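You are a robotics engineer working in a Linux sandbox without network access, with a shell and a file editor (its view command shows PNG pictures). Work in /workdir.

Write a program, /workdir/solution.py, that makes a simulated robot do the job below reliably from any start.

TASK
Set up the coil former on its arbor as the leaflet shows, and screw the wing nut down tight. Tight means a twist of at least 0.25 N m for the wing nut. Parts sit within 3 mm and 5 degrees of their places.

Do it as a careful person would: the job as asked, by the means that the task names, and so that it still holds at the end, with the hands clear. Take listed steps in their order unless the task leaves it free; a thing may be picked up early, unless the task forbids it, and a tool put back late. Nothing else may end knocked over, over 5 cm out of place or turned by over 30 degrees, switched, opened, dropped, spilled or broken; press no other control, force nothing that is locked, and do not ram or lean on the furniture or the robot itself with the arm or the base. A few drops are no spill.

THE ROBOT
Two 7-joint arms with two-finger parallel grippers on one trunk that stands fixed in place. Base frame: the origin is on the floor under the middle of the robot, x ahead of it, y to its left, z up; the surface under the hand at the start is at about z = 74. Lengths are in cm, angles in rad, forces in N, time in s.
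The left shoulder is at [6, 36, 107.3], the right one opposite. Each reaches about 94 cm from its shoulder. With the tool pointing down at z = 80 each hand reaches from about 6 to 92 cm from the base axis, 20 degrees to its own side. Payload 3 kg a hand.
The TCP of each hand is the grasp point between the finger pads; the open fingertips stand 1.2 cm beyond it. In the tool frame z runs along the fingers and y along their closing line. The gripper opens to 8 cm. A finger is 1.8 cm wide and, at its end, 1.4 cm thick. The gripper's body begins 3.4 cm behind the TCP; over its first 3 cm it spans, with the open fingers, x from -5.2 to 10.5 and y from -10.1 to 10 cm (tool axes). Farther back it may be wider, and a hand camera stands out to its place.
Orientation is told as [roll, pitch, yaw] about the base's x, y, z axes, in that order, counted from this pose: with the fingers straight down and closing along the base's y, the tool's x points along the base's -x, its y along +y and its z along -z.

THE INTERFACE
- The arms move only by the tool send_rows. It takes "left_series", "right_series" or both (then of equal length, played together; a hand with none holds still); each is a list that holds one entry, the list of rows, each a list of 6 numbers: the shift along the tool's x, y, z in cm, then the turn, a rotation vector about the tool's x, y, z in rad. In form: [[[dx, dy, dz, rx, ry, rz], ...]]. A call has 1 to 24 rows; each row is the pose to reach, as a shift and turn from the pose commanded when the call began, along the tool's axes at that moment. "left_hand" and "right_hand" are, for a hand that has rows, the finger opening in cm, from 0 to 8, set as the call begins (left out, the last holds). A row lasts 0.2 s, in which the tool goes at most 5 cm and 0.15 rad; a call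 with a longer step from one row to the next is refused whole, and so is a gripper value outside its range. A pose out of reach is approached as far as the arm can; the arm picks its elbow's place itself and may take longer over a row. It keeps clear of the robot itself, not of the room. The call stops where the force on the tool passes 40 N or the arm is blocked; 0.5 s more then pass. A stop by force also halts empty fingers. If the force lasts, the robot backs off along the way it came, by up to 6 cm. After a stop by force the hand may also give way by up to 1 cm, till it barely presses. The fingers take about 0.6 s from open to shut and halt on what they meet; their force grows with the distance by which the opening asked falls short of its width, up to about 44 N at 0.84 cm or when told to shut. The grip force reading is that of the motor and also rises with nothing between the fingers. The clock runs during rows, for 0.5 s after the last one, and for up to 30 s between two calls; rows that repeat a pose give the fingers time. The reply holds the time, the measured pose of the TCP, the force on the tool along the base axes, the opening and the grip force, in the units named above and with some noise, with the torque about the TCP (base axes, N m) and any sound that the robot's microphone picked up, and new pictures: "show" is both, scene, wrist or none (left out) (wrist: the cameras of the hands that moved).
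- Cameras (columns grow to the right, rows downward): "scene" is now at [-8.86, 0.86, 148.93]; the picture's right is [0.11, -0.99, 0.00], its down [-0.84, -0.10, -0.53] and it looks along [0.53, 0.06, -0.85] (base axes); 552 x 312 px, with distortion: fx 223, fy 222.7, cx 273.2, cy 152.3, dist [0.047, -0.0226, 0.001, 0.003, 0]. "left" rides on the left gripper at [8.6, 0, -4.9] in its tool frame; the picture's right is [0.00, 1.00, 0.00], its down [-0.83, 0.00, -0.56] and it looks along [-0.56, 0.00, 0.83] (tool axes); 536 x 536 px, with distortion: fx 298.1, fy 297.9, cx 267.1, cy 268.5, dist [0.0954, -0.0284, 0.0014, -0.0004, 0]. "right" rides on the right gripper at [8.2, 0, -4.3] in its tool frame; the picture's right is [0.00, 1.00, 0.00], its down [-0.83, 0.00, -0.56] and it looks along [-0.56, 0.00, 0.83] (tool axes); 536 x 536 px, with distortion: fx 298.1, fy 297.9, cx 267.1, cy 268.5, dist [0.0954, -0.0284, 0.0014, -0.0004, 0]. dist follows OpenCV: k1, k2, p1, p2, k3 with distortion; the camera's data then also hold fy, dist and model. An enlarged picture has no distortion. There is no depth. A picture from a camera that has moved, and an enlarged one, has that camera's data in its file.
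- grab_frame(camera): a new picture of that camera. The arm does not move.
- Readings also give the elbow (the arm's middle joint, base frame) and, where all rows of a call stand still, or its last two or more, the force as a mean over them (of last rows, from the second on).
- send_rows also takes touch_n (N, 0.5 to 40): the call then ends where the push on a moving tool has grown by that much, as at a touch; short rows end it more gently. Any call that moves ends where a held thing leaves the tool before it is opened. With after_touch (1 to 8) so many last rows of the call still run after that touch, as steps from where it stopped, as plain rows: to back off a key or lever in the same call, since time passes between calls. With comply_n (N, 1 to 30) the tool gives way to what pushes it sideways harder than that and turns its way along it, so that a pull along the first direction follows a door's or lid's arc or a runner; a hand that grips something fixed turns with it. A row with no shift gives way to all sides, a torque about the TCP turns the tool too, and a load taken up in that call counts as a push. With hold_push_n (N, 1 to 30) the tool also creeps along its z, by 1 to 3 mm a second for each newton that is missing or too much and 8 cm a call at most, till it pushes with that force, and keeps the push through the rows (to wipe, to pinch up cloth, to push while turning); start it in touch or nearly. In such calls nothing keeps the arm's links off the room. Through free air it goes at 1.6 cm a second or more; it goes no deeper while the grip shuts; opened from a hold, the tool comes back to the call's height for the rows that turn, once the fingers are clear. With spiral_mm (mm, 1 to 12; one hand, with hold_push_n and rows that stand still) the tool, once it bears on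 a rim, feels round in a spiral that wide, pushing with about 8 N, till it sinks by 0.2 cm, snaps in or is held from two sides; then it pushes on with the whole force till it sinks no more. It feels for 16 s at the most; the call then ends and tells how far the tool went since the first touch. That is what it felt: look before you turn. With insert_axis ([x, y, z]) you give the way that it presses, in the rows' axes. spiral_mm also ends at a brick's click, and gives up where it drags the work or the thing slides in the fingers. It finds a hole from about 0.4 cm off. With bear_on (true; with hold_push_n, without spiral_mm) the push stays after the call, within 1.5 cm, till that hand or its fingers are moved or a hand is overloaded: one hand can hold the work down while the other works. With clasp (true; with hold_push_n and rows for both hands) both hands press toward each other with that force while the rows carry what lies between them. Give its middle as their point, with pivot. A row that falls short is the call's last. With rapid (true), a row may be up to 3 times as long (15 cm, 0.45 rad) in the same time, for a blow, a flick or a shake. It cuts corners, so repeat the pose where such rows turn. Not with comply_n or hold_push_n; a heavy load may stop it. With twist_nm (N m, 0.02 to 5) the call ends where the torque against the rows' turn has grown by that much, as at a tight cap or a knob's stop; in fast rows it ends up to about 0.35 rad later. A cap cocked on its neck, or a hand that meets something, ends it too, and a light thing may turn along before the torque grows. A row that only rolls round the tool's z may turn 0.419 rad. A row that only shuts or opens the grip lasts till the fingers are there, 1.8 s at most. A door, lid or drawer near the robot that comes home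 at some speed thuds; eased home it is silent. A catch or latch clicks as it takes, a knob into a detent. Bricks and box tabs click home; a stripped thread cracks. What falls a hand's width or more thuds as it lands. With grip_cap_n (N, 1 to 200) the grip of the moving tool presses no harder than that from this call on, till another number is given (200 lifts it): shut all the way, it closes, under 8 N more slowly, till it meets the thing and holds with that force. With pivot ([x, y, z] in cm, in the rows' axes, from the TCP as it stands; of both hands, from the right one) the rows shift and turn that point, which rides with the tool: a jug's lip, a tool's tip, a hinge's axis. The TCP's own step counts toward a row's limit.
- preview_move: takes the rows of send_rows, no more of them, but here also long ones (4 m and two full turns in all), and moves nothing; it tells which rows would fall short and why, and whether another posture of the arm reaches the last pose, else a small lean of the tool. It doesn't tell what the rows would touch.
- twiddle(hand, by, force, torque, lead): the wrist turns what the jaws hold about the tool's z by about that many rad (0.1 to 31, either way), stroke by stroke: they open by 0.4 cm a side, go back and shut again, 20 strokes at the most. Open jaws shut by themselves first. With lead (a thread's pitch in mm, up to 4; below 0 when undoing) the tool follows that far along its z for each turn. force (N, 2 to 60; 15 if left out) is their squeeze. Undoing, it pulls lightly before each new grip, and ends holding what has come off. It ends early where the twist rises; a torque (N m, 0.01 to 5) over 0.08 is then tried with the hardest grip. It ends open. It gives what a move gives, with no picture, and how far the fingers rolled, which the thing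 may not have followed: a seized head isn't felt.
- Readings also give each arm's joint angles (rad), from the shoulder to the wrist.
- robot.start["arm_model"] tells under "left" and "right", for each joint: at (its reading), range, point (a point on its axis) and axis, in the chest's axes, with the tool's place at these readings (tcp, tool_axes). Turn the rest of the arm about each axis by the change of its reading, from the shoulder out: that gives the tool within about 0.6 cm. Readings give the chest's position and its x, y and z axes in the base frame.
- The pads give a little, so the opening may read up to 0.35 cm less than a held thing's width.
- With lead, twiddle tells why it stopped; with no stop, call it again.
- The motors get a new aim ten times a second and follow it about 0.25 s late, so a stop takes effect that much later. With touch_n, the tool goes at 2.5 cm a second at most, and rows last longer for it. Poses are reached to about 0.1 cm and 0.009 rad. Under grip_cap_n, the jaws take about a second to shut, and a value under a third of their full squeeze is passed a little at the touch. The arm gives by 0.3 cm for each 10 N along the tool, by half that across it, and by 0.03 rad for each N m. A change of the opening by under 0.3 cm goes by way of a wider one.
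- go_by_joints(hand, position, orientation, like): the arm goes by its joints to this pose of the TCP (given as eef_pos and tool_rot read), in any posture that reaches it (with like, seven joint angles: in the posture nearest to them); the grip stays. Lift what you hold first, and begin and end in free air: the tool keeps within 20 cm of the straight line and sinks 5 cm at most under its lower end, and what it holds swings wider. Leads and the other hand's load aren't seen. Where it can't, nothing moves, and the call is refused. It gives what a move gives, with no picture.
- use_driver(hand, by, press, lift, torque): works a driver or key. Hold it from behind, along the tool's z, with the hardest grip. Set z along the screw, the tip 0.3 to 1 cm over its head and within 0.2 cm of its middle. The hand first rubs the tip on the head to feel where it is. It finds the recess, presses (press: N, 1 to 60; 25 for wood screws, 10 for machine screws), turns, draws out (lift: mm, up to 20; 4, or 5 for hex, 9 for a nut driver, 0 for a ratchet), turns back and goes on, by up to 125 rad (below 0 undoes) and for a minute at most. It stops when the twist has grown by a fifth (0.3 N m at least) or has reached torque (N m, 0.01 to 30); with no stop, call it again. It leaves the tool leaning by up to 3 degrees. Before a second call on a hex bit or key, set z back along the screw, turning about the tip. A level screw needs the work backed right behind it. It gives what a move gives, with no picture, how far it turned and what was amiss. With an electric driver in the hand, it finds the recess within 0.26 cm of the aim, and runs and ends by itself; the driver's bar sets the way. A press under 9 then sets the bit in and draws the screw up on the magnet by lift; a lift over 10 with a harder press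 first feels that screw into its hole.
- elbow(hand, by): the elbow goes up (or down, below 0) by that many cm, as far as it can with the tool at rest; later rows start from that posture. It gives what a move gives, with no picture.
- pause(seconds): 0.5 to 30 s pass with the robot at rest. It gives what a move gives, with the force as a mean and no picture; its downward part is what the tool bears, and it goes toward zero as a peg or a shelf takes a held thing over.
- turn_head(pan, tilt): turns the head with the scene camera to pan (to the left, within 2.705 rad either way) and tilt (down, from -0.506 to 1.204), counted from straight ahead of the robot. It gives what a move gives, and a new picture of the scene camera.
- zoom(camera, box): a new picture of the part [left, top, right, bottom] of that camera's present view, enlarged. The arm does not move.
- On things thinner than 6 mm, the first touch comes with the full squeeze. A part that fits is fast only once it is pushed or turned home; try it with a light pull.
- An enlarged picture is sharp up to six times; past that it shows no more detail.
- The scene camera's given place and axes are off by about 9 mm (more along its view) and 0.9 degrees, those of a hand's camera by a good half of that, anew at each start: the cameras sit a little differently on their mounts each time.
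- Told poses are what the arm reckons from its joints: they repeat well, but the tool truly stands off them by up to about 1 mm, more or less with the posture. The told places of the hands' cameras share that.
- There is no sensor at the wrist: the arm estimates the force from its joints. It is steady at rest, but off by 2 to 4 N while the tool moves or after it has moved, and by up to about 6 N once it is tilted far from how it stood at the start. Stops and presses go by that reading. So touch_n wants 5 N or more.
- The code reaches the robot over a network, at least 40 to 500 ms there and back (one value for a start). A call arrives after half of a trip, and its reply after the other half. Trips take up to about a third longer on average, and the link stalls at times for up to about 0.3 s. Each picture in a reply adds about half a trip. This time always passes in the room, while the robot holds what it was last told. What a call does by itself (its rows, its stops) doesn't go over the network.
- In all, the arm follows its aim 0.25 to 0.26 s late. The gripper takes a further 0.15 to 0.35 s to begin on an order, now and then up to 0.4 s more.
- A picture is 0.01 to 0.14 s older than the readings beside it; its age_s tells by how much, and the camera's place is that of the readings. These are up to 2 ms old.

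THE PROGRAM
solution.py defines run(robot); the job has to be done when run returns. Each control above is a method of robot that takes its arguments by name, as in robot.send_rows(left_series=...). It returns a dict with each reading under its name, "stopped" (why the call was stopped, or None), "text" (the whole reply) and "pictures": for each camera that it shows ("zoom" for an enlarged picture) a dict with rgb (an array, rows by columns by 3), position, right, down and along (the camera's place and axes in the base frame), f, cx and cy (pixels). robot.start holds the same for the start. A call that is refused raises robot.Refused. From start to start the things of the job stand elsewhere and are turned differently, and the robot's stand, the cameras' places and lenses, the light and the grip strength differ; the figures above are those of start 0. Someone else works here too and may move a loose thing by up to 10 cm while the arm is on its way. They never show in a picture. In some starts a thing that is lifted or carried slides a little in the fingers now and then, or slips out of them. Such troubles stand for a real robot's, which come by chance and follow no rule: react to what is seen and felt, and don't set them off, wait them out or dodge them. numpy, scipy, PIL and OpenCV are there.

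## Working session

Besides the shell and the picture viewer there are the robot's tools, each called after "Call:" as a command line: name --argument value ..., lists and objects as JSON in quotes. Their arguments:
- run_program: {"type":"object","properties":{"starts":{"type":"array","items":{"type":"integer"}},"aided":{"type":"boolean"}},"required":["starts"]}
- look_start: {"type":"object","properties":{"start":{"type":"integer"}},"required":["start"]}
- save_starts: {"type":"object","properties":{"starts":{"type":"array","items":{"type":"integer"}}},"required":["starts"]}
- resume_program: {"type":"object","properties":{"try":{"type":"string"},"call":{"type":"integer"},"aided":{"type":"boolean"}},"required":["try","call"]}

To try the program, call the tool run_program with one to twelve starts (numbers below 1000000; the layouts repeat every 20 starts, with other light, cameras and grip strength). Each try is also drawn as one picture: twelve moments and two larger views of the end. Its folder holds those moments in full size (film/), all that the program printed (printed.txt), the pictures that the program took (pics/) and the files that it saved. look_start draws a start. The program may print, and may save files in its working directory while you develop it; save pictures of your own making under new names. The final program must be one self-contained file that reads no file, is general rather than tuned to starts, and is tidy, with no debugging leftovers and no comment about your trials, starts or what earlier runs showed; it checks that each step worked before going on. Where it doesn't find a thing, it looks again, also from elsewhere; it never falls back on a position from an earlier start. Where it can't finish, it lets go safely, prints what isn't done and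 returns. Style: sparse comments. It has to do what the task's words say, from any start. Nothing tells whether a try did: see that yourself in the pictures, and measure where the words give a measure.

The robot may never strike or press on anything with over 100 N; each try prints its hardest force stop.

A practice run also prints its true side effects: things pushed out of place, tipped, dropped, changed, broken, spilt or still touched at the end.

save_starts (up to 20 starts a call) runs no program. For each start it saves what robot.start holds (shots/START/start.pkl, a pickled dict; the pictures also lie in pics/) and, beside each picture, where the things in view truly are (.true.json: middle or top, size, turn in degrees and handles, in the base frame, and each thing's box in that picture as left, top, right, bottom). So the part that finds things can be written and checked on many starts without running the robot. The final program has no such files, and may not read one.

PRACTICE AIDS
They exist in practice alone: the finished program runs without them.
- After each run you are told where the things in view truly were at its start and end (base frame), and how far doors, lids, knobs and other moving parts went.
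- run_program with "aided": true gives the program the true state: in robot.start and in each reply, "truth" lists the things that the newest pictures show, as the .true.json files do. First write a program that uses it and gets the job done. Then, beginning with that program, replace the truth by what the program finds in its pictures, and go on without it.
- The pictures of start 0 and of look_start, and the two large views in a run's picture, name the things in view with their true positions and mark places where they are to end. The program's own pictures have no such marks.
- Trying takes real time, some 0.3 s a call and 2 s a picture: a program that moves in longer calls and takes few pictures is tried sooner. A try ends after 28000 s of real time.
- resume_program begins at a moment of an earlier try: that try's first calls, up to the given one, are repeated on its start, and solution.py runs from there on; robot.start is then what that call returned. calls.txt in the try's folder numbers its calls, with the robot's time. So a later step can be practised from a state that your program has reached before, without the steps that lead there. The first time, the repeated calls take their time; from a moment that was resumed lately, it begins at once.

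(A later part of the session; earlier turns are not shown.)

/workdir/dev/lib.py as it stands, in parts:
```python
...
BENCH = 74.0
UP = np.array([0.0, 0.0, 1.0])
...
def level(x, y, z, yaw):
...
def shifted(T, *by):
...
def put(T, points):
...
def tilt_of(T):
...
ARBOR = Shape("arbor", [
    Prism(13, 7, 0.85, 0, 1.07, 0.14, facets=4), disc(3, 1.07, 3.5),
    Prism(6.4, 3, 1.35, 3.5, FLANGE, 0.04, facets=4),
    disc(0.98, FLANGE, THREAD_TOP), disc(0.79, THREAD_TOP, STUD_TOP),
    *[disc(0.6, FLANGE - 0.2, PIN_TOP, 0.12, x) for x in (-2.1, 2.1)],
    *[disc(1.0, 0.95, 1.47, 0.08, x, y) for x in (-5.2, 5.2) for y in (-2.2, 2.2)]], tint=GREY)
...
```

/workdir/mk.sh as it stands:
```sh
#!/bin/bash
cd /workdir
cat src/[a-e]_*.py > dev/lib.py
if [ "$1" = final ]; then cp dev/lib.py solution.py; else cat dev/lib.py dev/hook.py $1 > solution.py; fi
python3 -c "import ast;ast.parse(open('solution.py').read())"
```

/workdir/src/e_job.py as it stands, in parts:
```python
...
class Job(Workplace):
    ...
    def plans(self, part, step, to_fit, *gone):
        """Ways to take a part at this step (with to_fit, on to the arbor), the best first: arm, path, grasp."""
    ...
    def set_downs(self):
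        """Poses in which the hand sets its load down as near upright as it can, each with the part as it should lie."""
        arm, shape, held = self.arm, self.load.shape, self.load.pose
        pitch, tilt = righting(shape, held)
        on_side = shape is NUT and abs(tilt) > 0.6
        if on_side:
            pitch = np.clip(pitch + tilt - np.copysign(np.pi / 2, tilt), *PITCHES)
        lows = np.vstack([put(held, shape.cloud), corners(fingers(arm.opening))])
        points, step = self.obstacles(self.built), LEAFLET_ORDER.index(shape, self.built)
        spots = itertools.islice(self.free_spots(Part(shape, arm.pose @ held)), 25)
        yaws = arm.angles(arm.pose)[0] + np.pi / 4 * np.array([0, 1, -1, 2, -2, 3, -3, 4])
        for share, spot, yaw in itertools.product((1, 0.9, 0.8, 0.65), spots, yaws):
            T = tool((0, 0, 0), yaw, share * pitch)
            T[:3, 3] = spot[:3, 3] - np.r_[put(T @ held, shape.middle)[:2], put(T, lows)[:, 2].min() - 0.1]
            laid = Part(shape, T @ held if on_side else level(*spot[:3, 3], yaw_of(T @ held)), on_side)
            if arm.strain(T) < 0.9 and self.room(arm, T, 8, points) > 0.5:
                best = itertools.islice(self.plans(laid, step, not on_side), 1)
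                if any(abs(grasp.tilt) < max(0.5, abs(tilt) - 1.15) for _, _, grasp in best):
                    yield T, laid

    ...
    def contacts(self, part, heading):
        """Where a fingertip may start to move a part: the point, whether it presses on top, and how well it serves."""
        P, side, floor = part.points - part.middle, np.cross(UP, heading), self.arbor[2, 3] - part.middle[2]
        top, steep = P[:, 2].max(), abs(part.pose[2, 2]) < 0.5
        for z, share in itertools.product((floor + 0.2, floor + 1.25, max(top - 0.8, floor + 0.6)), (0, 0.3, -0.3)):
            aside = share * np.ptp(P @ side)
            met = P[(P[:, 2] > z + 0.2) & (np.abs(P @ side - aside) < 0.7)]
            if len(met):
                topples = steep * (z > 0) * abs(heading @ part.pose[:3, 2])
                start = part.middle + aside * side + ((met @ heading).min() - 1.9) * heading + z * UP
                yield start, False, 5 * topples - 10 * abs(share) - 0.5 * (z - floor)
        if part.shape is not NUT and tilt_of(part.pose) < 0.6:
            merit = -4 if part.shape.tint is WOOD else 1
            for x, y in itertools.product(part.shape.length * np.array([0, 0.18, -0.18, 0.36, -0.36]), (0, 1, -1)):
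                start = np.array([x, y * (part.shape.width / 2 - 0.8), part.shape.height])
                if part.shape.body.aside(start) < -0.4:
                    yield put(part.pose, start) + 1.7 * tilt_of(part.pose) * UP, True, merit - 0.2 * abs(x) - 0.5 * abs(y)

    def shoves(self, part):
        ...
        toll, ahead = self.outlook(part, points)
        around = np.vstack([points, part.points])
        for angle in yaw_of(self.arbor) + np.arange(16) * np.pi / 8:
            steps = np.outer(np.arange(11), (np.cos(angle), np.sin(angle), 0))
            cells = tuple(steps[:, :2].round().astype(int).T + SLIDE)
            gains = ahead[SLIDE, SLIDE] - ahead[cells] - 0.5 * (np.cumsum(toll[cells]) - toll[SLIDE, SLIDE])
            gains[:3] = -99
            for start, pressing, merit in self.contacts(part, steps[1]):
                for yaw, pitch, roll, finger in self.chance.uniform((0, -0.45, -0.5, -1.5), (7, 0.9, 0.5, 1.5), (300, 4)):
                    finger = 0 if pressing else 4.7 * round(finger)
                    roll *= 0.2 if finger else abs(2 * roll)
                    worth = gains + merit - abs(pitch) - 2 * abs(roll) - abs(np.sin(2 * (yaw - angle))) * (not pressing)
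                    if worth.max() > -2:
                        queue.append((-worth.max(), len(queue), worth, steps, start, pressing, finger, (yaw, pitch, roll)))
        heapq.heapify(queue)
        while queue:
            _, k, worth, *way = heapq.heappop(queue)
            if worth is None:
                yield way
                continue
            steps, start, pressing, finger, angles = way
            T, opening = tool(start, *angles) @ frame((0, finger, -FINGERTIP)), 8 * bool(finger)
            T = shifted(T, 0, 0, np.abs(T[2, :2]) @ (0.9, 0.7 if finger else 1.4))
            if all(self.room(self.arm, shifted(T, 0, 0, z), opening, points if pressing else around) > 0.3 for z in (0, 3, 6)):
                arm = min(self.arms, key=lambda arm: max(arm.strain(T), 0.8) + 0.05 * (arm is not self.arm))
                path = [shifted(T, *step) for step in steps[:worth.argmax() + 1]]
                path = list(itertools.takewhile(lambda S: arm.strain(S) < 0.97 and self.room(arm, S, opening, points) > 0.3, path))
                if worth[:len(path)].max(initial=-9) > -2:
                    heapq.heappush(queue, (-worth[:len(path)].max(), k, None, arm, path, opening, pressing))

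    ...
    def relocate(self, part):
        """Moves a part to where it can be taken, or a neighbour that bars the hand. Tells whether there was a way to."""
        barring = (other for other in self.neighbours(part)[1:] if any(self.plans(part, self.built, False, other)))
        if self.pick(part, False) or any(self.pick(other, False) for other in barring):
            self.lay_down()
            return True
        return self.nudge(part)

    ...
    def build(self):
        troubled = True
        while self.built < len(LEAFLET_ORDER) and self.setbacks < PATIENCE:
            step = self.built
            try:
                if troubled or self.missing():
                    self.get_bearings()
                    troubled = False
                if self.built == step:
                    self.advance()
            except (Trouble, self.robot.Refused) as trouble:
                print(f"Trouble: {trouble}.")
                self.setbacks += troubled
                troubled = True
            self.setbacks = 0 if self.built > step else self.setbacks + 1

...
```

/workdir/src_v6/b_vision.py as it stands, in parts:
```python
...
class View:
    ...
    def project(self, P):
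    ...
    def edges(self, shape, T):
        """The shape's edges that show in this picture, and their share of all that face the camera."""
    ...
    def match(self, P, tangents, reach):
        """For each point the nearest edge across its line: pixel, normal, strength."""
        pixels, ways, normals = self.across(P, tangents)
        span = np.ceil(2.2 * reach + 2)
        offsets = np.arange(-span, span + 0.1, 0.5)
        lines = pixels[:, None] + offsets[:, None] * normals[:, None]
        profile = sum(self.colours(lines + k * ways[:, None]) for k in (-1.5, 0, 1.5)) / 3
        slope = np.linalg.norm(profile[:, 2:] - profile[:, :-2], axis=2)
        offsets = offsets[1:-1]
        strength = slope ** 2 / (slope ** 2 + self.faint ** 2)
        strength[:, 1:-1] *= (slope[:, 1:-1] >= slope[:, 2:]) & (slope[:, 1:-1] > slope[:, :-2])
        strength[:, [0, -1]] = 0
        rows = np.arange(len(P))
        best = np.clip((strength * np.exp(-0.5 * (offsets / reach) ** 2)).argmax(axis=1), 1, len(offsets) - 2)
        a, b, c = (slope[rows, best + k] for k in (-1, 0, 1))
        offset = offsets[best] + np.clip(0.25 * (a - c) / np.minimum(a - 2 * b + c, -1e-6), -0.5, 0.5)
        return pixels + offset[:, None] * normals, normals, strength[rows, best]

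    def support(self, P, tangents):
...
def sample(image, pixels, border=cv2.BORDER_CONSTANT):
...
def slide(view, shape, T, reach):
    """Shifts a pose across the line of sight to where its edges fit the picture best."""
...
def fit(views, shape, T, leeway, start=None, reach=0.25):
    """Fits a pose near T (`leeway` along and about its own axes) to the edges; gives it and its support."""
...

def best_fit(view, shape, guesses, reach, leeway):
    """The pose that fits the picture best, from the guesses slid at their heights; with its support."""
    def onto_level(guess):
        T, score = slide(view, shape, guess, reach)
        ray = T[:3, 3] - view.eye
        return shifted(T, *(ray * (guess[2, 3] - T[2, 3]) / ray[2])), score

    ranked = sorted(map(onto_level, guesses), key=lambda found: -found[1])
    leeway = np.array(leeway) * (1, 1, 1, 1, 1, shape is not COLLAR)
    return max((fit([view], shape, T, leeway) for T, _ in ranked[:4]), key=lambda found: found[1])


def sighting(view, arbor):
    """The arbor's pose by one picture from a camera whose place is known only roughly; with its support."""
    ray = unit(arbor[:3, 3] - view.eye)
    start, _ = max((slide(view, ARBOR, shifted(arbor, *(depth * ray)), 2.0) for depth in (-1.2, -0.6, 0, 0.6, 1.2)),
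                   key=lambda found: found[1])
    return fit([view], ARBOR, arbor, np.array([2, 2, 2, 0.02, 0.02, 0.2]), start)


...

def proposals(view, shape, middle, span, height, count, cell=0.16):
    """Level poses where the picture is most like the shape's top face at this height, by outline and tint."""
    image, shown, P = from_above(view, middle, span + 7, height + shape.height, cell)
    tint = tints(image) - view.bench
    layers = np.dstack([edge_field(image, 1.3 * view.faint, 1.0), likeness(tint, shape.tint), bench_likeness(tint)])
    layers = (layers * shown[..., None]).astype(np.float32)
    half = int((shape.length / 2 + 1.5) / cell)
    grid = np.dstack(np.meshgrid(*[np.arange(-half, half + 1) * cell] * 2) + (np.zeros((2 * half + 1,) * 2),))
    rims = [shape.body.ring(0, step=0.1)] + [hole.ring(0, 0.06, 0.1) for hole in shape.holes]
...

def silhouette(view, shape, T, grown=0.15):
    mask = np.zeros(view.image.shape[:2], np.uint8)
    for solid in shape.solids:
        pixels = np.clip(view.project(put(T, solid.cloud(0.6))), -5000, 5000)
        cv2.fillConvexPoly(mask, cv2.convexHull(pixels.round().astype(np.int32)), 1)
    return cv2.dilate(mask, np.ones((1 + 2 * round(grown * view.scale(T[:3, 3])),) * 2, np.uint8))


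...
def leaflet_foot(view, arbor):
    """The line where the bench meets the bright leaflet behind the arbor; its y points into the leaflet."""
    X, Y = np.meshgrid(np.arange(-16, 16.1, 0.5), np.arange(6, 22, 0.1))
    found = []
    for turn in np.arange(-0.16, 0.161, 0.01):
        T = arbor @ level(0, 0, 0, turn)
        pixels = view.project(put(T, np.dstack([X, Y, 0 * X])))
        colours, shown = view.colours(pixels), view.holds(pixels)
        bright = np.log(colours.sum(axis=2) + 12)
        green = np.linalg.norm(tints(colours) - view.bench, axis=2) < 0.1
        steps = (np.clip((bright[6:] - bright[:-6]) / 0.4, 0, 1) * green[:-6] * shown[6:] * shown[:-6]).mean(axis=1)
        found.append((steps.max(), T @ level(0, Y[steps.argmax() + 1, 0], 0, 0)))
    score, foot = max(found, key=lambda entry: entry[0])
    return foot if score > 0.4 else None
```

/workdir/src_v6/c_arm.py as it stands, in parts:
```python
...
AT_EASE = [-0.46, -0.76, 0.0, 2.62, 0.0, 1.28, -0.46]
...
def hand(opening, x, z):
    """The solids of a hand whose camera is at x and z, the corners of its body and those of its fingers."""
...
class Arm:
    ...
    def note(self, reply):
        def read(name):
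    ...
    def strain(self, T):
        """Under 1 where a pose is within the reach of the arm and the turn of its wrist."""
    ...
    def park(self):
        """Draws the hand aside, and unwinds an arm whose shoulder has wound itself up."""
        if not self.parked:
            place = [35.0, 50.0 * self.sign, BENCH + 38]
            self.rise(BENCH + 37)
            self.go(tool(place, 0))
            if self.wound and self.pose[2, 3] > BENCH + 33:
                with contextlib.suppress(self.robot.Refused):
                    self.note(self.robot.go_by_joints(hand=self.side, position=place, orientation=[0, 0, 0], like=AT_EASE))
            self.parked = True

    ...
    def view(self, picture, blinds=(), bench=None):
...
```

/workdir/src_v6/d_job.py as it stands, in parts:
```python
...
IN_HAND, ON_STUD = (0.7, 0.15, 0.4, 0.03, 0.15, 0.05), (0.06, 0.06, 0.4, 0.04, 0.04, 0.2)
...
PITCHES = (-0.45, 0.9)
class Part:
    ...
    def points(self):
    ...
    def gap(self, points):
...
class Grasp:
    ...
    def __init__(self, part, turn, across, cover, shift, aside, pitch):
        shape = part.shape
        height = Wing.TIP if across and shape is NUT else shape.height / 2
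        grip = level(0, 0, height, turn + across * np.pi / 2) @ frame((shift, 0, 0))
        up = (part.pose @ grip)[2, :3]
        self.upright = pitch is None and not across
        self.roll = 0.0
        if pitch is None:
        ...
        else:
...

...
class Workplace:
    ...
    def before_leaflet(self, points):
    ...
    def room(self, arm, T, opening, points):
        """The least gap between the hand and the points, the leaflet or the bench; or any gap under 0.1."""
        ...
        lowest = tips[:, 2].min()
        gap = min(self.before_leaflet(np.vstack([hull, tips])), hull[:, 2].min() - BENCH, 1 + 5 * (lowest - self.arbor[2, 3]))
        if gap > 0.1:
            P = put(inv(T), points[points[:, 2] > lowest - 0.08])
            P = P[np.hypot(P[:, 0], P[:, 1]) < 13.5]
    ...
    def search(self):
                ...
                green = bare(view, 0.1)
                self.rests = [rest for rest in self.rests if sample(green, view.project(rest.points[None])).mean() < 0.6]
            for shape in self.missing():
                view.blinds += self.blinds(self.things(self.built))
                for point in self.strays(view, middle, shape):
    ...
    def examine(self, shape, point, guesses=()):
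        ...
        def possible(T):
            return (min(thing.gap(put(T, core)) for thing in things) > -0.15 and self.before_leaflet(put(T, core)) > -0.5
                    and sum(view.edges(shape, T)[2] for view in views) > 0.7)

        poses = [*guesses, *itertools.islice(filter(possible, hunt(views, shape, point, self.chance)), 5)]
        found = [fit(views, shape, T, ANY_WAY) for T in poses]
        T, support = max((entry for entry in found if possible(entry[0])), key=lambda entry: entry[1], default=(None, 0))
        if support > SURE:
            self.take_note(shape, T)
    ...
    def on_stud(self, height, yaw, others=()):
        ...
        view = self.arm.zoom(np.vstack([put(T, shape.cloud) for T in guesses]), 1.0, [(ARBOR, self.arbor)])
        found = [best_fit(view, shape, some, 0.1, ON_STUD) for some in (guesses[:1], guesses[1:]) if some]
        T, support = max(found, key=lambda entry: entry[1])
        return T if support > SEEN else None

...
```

View /workdir/pics/t.png

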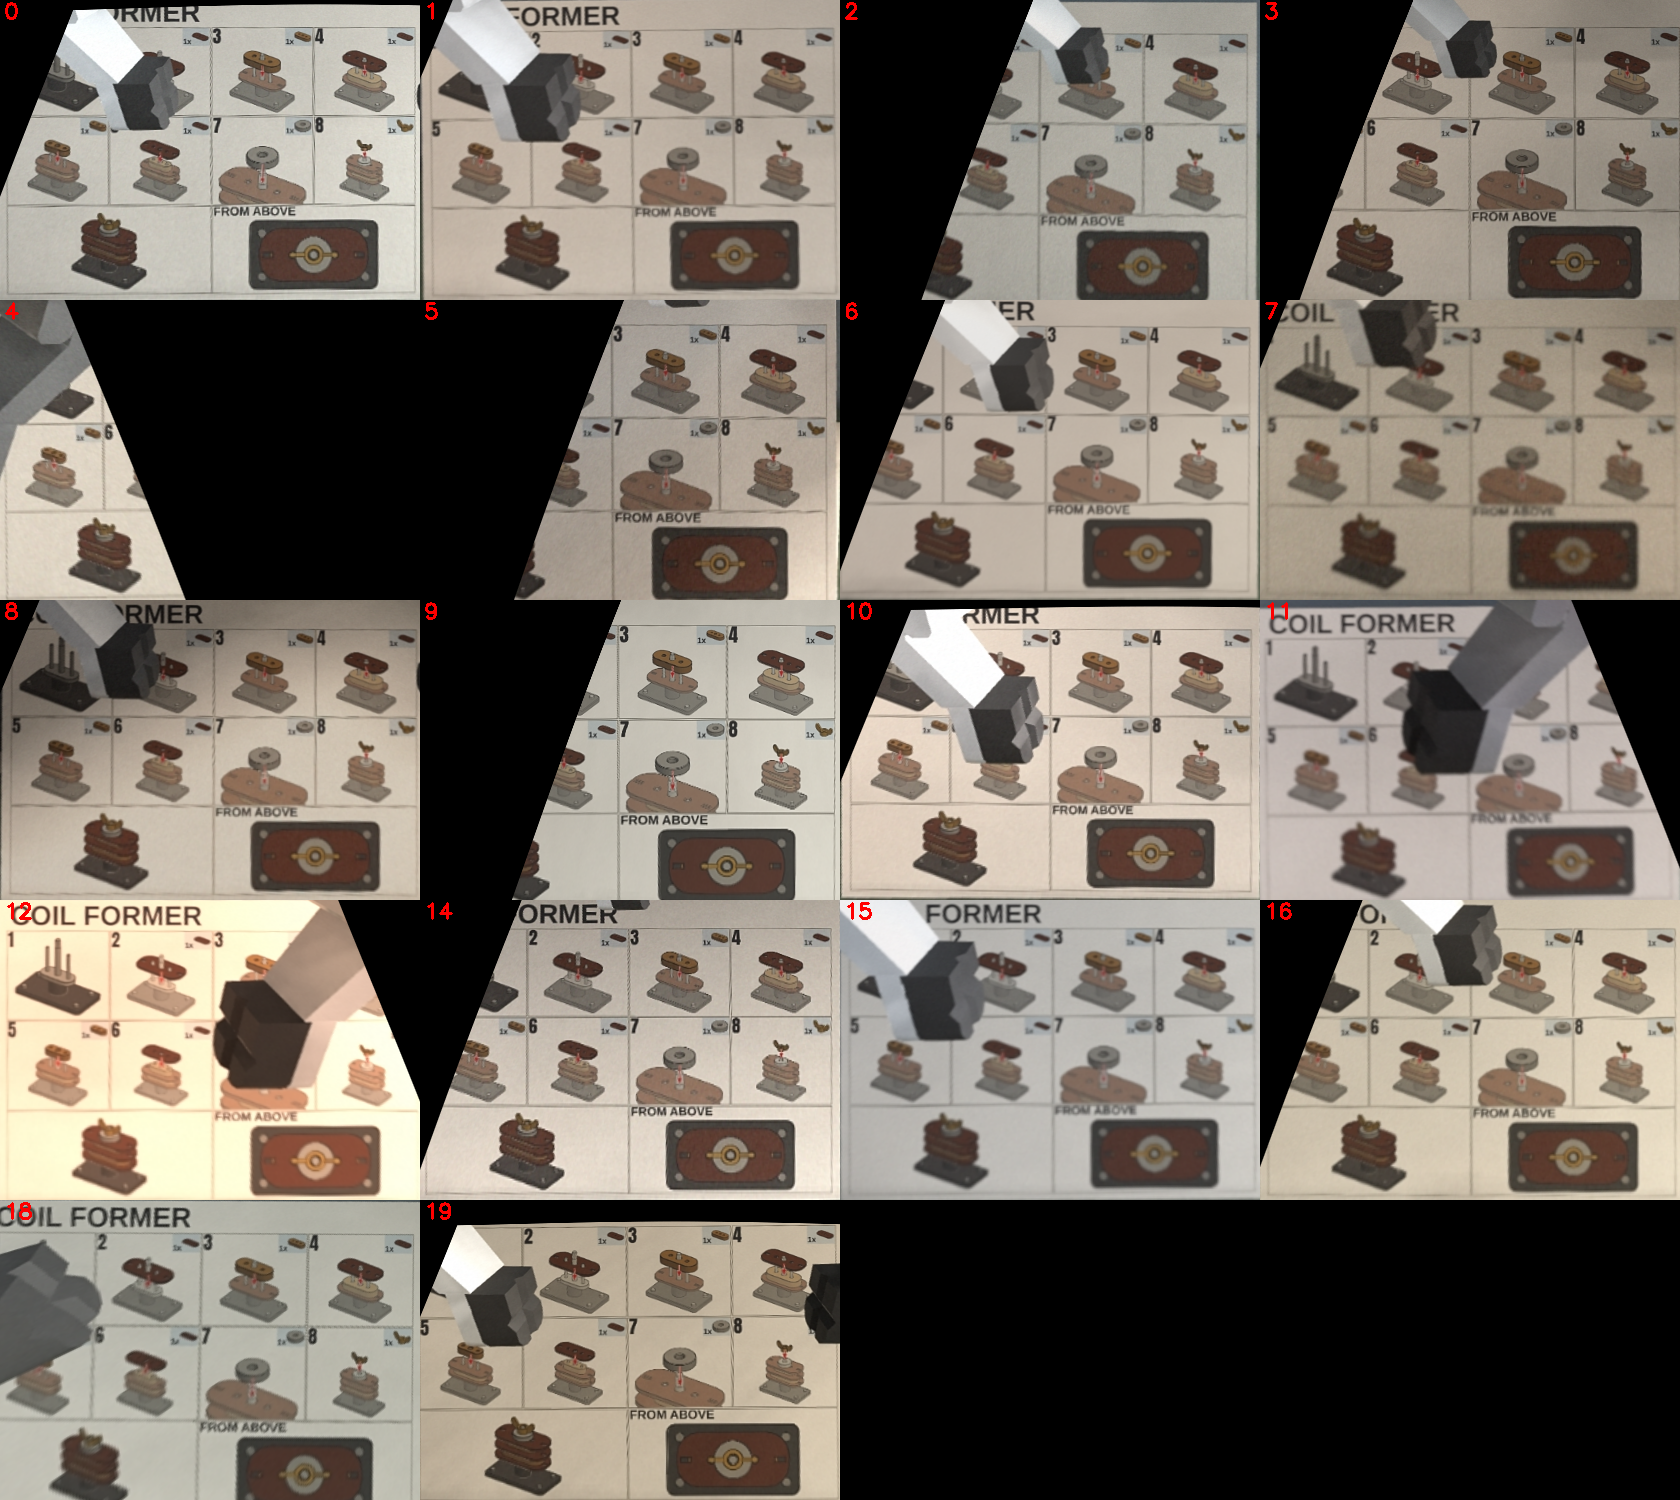

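```bash
cd /workdir; python3 - <<'EOF'
def sub(path, a, b):
    s = open(path).read()
    assert s.count(a) == 1, (path, a, s.count(a))
    open(path, 'w').write(s.replace(a, b))
sub('src/c_arm.py', '''                    self.note(self.robot.go_by_joints(hand=self.side, position=place, orientation=[0, 0, 0], like=AT_EASE))
''', '''                    reply = self.robot.go_by_joints(hand=self.side, position=place, orientation=[0, 0, 0], like=AT_EASE)
                    self.note(reply)
''')
sub('src/d_job.py', '''        self.upright = pitch is None and not across
''', '')
sub('src/d_job.py', '''        gap = min(self.before_leaflet(np.vstack([hull, tips])), hull[:, 2].min() - BENCH, 1 + 5 * (lowest - self.arbor[2, 3]))
''', '''        gap = min(self.before_leaflet(np.vstack([hull, tips])), hull[:, 2].min() - BENCH,
                  1 + 5 * (lowest - self.arbor[2, 3]))
''')
sub('src/d_job.py', '''                self.rests = [rest for rest in self.rests if sample(green, view.project(rest.points[None])).mean() < 0.6]
''', '''                self.rests = [rest for rest in self.rests
                              if sample(green, view.project(rest.points[None])).mean() < 0.6]
''')
sub('src/d_job.py', '''            return (min(thing.gap(put(T, core)) for thing in things) > -0.15 and self.before_leaflet(put(T, core)) > -0.5
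                    and sum(view.edges(shape, T)[2] for view in views) > 0.7)
''', '''            P = put(T, core)
            return (min(thing.gap(P) for thing in things) > -0.15 and self.before_leaflet(P) > -0.5
                    and sum(view.edges(shape, T)[2] for view in views) > 0.7)
''')
sub('src/d_job.py', '''        T, support = max((entry for entry in found if possible(entry[0])), key=lambda entry: entry[1], default=(None, 0))
''', '''        T, support = best(entry for entry in found if possible(entry[0]))
''')
sub('src/d_job.py', '''        found = [best_fit(view, shape, some, 0.1, ON_STUD) for some in (guesses[:1], guesses[1:]) if some]
        T, support = max(found, key=lambda entry: entry[1])
''', '''        T, support = best(best_fit(view, shape, some, 0.1, ON_STUD) for some in (guesses[:1], guesses[1:]) if some)
''')
sub('src/d_job.py', '''        T, support = max(found, key=lambda entry: entry[1])
''', '''        T, support = best(found)
''')
sub('src/b_vision.py', '''def best_fit(view''', '''def best(found):
    """Of poses with their scores, the one that scores highest."""
    return max(found, key=lambda entry: entry[1], default=(None, 0.0))


def best_fit(view''')
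sub('src/b_vision.py', '''    return max((fit([view], shape, T, leeway) for T, _ in ranked[:4]), key=lambda found: found[1])
''', '''    return best(fit([view], shape, T, leeway) for T, _ in ranked[:4])
''')
sub('src/b_vision.py', '''    start, _ = max((slide(view, ARBOR, shifted(arbor, *(depth * ray)), 2.0) for depth in (-1.2, -0.6, 0, 0.6, 1.2)),
                   key=lambda found: found[1])
''', '''    start, _ = best(slide(view, ARBOR, shifted(arbor, *(depth * ray)), 2.0) for depth in (-1.2, -0.6, 0, 0.6, 1.2))
''')
sub('src/b_vision.py', '''        found.append((steps.max(), T @ level(0, Y[steps.argmax() + 1, 0], 0, 0)))
    score, foot = max(found, key=lambda entry: entry[0])
''', '''        found.append((T @ level(0, Y[steps.argmax() + 1, 0], 0, 0), steps.max()))
    foot, score = best(found)
''')
s = open('src/b_vision.py').read()
# locals that would shadow best()
s = s.replace('''        best = np.clip((strength * np.exp(-0.5 * (offsets / reach) ** 2)).argmax(axis=1), 1, len(offsets) - 2)
        a, b, c = (slope[rows, best + k] for k in (-1, 0, 1))
        offset = offsets[best] + np.clip(0.25 * (a - c) / np.minimum(a - 2 * b + c, -1e-6), -0.5, 0.5)
        return pixels + offset[:, None] * normals, normals, strength[rows, best]
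''', '''        peak = np.clip((strength * np.exp(-0.5 * (offsets / reach) ** 2)).argmax(axis=1), 1, len(offsets) - 2)
        a, b, c = (slope[rows, peak + k] for k in (-1, 0, 1))
        offset = offsets[peak] + np.clip(0.25 * (a - c) / np.minimum(a - 2 * b + c, -1e-6), -0.5, 0.5)
        return pixels + offset[:, None] * normals, normals, strength[rows, peak]
''')
i, j = s.index('def proposals'), s.index('def silhouette')
import re
s = s[:i] + re.sub(r'\bbest\b', 'top', s[i:j]) + s[j:]
open('src/b_vision.py', 'w').write(s)
sub('src/e_job.py', '''                best = itertools.islice(self.plans(laid, step, not on_side), 1)
                if any(abs(grasp.tilt) < max(0.5, abs(tilt) - 1.15) for _, _, grasp in best):
''', '''                first = itertools.islice(self.plans(laid, step, not on_side), 1)
                if any(abs(grasp.tilt) < max(0.5, abs(tilt) - 1.15) for _, _, grasp in first):
''')
sub('src/e_job.py', '''                    yield put(part.pose, start) + 1.7 * tilt_of(part.pose) * UP, True, merit - 0.2 * abs(x) - 0.5 * abs(y)
''', '''                    start = put(part.pose, start) + 1.7 * tilt_of(part.pose) * UP
                    yield start, True, merit - 0.2 * abs(x) - 0.5 * abs(y)
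''')
sub('src/e_job.py', '''                for yaw, pitch, roll, finger in self.chance.uniform((0, -0.45, -0.5, -1.5), (7, 0.9, 0.5, 1.5), (300, 4)):
                    finger = 0 if pressing else 4.7 * round(finger)
                    roll *= 0.2 if finger else abs(2 * roll)
                    worth = gains + merit - abs(pitch) - 2 * abs(roll) - abs(np.sin(2 * (yaw - angle))) * (not pressing)
                    if worth.max() > -2:
                        queue.append((-worth.max(), len(queue), worth, steps, start, pressing, finger, (yaw, pitch, roll)))
''', '''                draws = self.chance.uniform((0, PITCHES[0], -0.5, -1.5), (7, PITCHES[1], 0.5, 1.5), (300, 4))
                for yaw, pitch, roll, finger in draws:
                    finger = 0 if pressing else 4.7 * round(finger)
                    roll *= 0.2 if finger else abs(2 * roll)
                    worth = gains + merit - abs(pitch) - 2 * abs(roll) - abs(np.sin(2 * (yaw - angle))) * (not pressing)
                    if worth.max() > -2:
                        queue.append((-worth.max(), len(queue), worth, steps, start, pressing, finger, yaw, pitch, roll))
''')
sub('src/e_job.py', '''            steps, start, pressing, finger, angles = way
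''', '''            steps, start, pressing, finger, *angles = way
''')
sub('src/e_job.py', '''            if all(self.room(self.arm, shifted(T, 0, 0, z), opening, points if pressing else around) > 0.3 for z in (0, 3, 6)):
                arm = min(self.arms, key=lambda arm: max(arm.strain(T), 0.8) + 0.05 * (arm is not self.arm))
                path = [shifted(T, *step) for step in steps[:worth.argmax() + 1]]
                path = list(itertools.takewhile(lambda S: arm.strain(S) < 0.97 and self.room(arm, S, opening, points) > 0.3, path))
''', '''            near = points if pressing else around
            if all(self.room(self.arm, shifted(T, 0, 0, z), opening, near) > 0.3 for z in (0, 3, 6)):
                arm = min(self.arms, key=lambda arm: max(arm.strain(T), 0.8) + 0.05 * (arm is not self.arm))
                path = list(itertools.takewhile(
                    lambda S: arm.strain(S) < 0.97 and self.room(arm, S, opening, points) > 0.3,
                    (shifted(T, *step) for step in steps[:worth.argmax() + 1])))
''')
sub('src/e_job.py', '''        """Moves a part to where it can be taken, or a neighbour that bars the hand. Tells whether there was a way to."""
''', '''        """Moves a part into the open, or a neighbour that bars the hand. Tells whether there was a way to."""
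''')
sub('src/e_job.py', '''            except (Trouble, self.robot.Refused) as trouble:
''', '''            except (Trouble, self.robot.Refused, ValueError) as trouble:
''')
EOF
sed -i 's/queue.append((-worth.max(), len(queue), worth, steps, start, pressing, finger, yaw, pitch, roll))/way = steps, start, pressing, finger, (yaw, pitch, roll)\n                        queue.append((-worth.max(), len(queue), worth, *way))/; s/steps, start, pressing, finger, \*angles = way/steps, start, pressing, finger, angles = way/' src/e_job.py
./mk.sh final; awk 'length > 120 {print FILENAME": "FNR": "length}' src/*.py; grep -n "best\b" src/*.py | grep -v '"""' ; sed -n '/def shoves/,/def feasible/p' src/e_job.py
```

```text
src/b_vision.py:188:def best(found):
src/b_vision.py:202:    return best(fit([view], shape, T, leeway) for T, _ in ranked[:4])
src/b_vision.py:208:    start, _ = best(slide(view, ARBOR, shifted(arbor, *(depth * ray)), 2.0) for depth in (-1.2, -0.6, 0, 0.6, 1.2))
src/b_vision.py:375:    foot, score = best(found)
src/d_job.py:336:        T, support = best(entry for entry in found if possible(entry[0]))
src/d_job.py:362:        T, support = best(best_fit(view, shape, some, 0.1, ON_STUD) for some in (guesses[:1], guesses[1:]) if some)
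src/d_job.py:375:        T, support = best(found)
    def shoves(self, part):
        """Ways to slide a part toward the open with a fingertip, the best first: arm, path, opening, pressing."""
        points, queue = self.obstacles(self.built, part), []
        toll, ahead = self.outlook(part, points)
        around = np.vstack([points, part.points])
        for angle in yaw_of(self.arbor) + np.arange(16) * np.pi / 8:
            steps = np.outer(np.arange(11), (np.cos(angle), np.sin(angle), 0))
            cells = tuple(steps[:, :2].round().astype(int).T + SLIDE)
            gains = ahead[SLIDE, SLIDE] - ahead[cells] - 0.5 * (np.cumsum(toll[cells]) - toll[SLIDE, SLIDE])
            gains[:3] = -99
            for start, pressing, merit in self.contacts(part, steps[1]):
                draws = self.chance.uniform((0, PITCHES[0], -0.5, -1.5), (7, PITCHES[1], 0.5, 1.5), (300, 4))
                for yaw, pitch, roll, finger in draws:
                    finger = 0 if pressing else 4.7 * round(finger)
                    roll *= 0.2 if finger else abs(2 * roll)
                    worth = gains + merit - abs(pitch) - 2 * abs(roll) - abs(np.sin(2 * (yaw - angle))) * (not pressing)
                    if worth.max() > -2:
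                        way = steps, start, pressing, finger, (yaw, pitch, roll)
                        queue.append((-worth.max(), len(queue), worth, *way))
        heapq.heapify(queue)
        while queue:
            _, k, worth, *way = heapq.heappop(queue)
            if worth is None:
                yield way
                continue
            steps, start, pressing, finger, angles = way
            T, opening = tool(start, *angles) @ frame((0, finger, -FINGERTIP)), 8 * bool(finger)
            T = shifted(T, 0, 0, np.abs(T[2, :2]) @ (0.9, 0.7 if finger else 1.4))
            near = points if pressing else around
            if all(self.room(self.arm, shifted(T, 0, 0, z), opening, near) > 0.3 for z in (0, 3, 6)):
                arm = min(self.arms, key=lambda arm: max(arm.strain(T), 0.8) + 0.05 * (arm is not self.arm))
                path = list(itertools.takewhile(
                    lambda S: arm.strain(S) < 0.97 and self.room(arm, S, opening, points) > 0.3,
                    (shifted(T, *step) for step in steps[:worth.argmax() + 1])))
                if worth[:len(path)].max(initial=-9) > -2:
                    heapq.heappush(queue, (-worth[:len(path)].max(), k, None, arm, path, opening, pressing))

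    def feasible(self, ways):
```

```bash
cd /workdir; ./mk.sh final; rm -rf src_v7; cp -r src src_v7; timeout 200 python3 dev/t_loop.py 150 3 2>&1 | tail -4
```

```text
cheek {'ok0': 4, 'ok1': 1, 'ok2': 1, 'seated': 1}
collar {'ok0': 2, 'ok2': 1}
15.859850406646729
```

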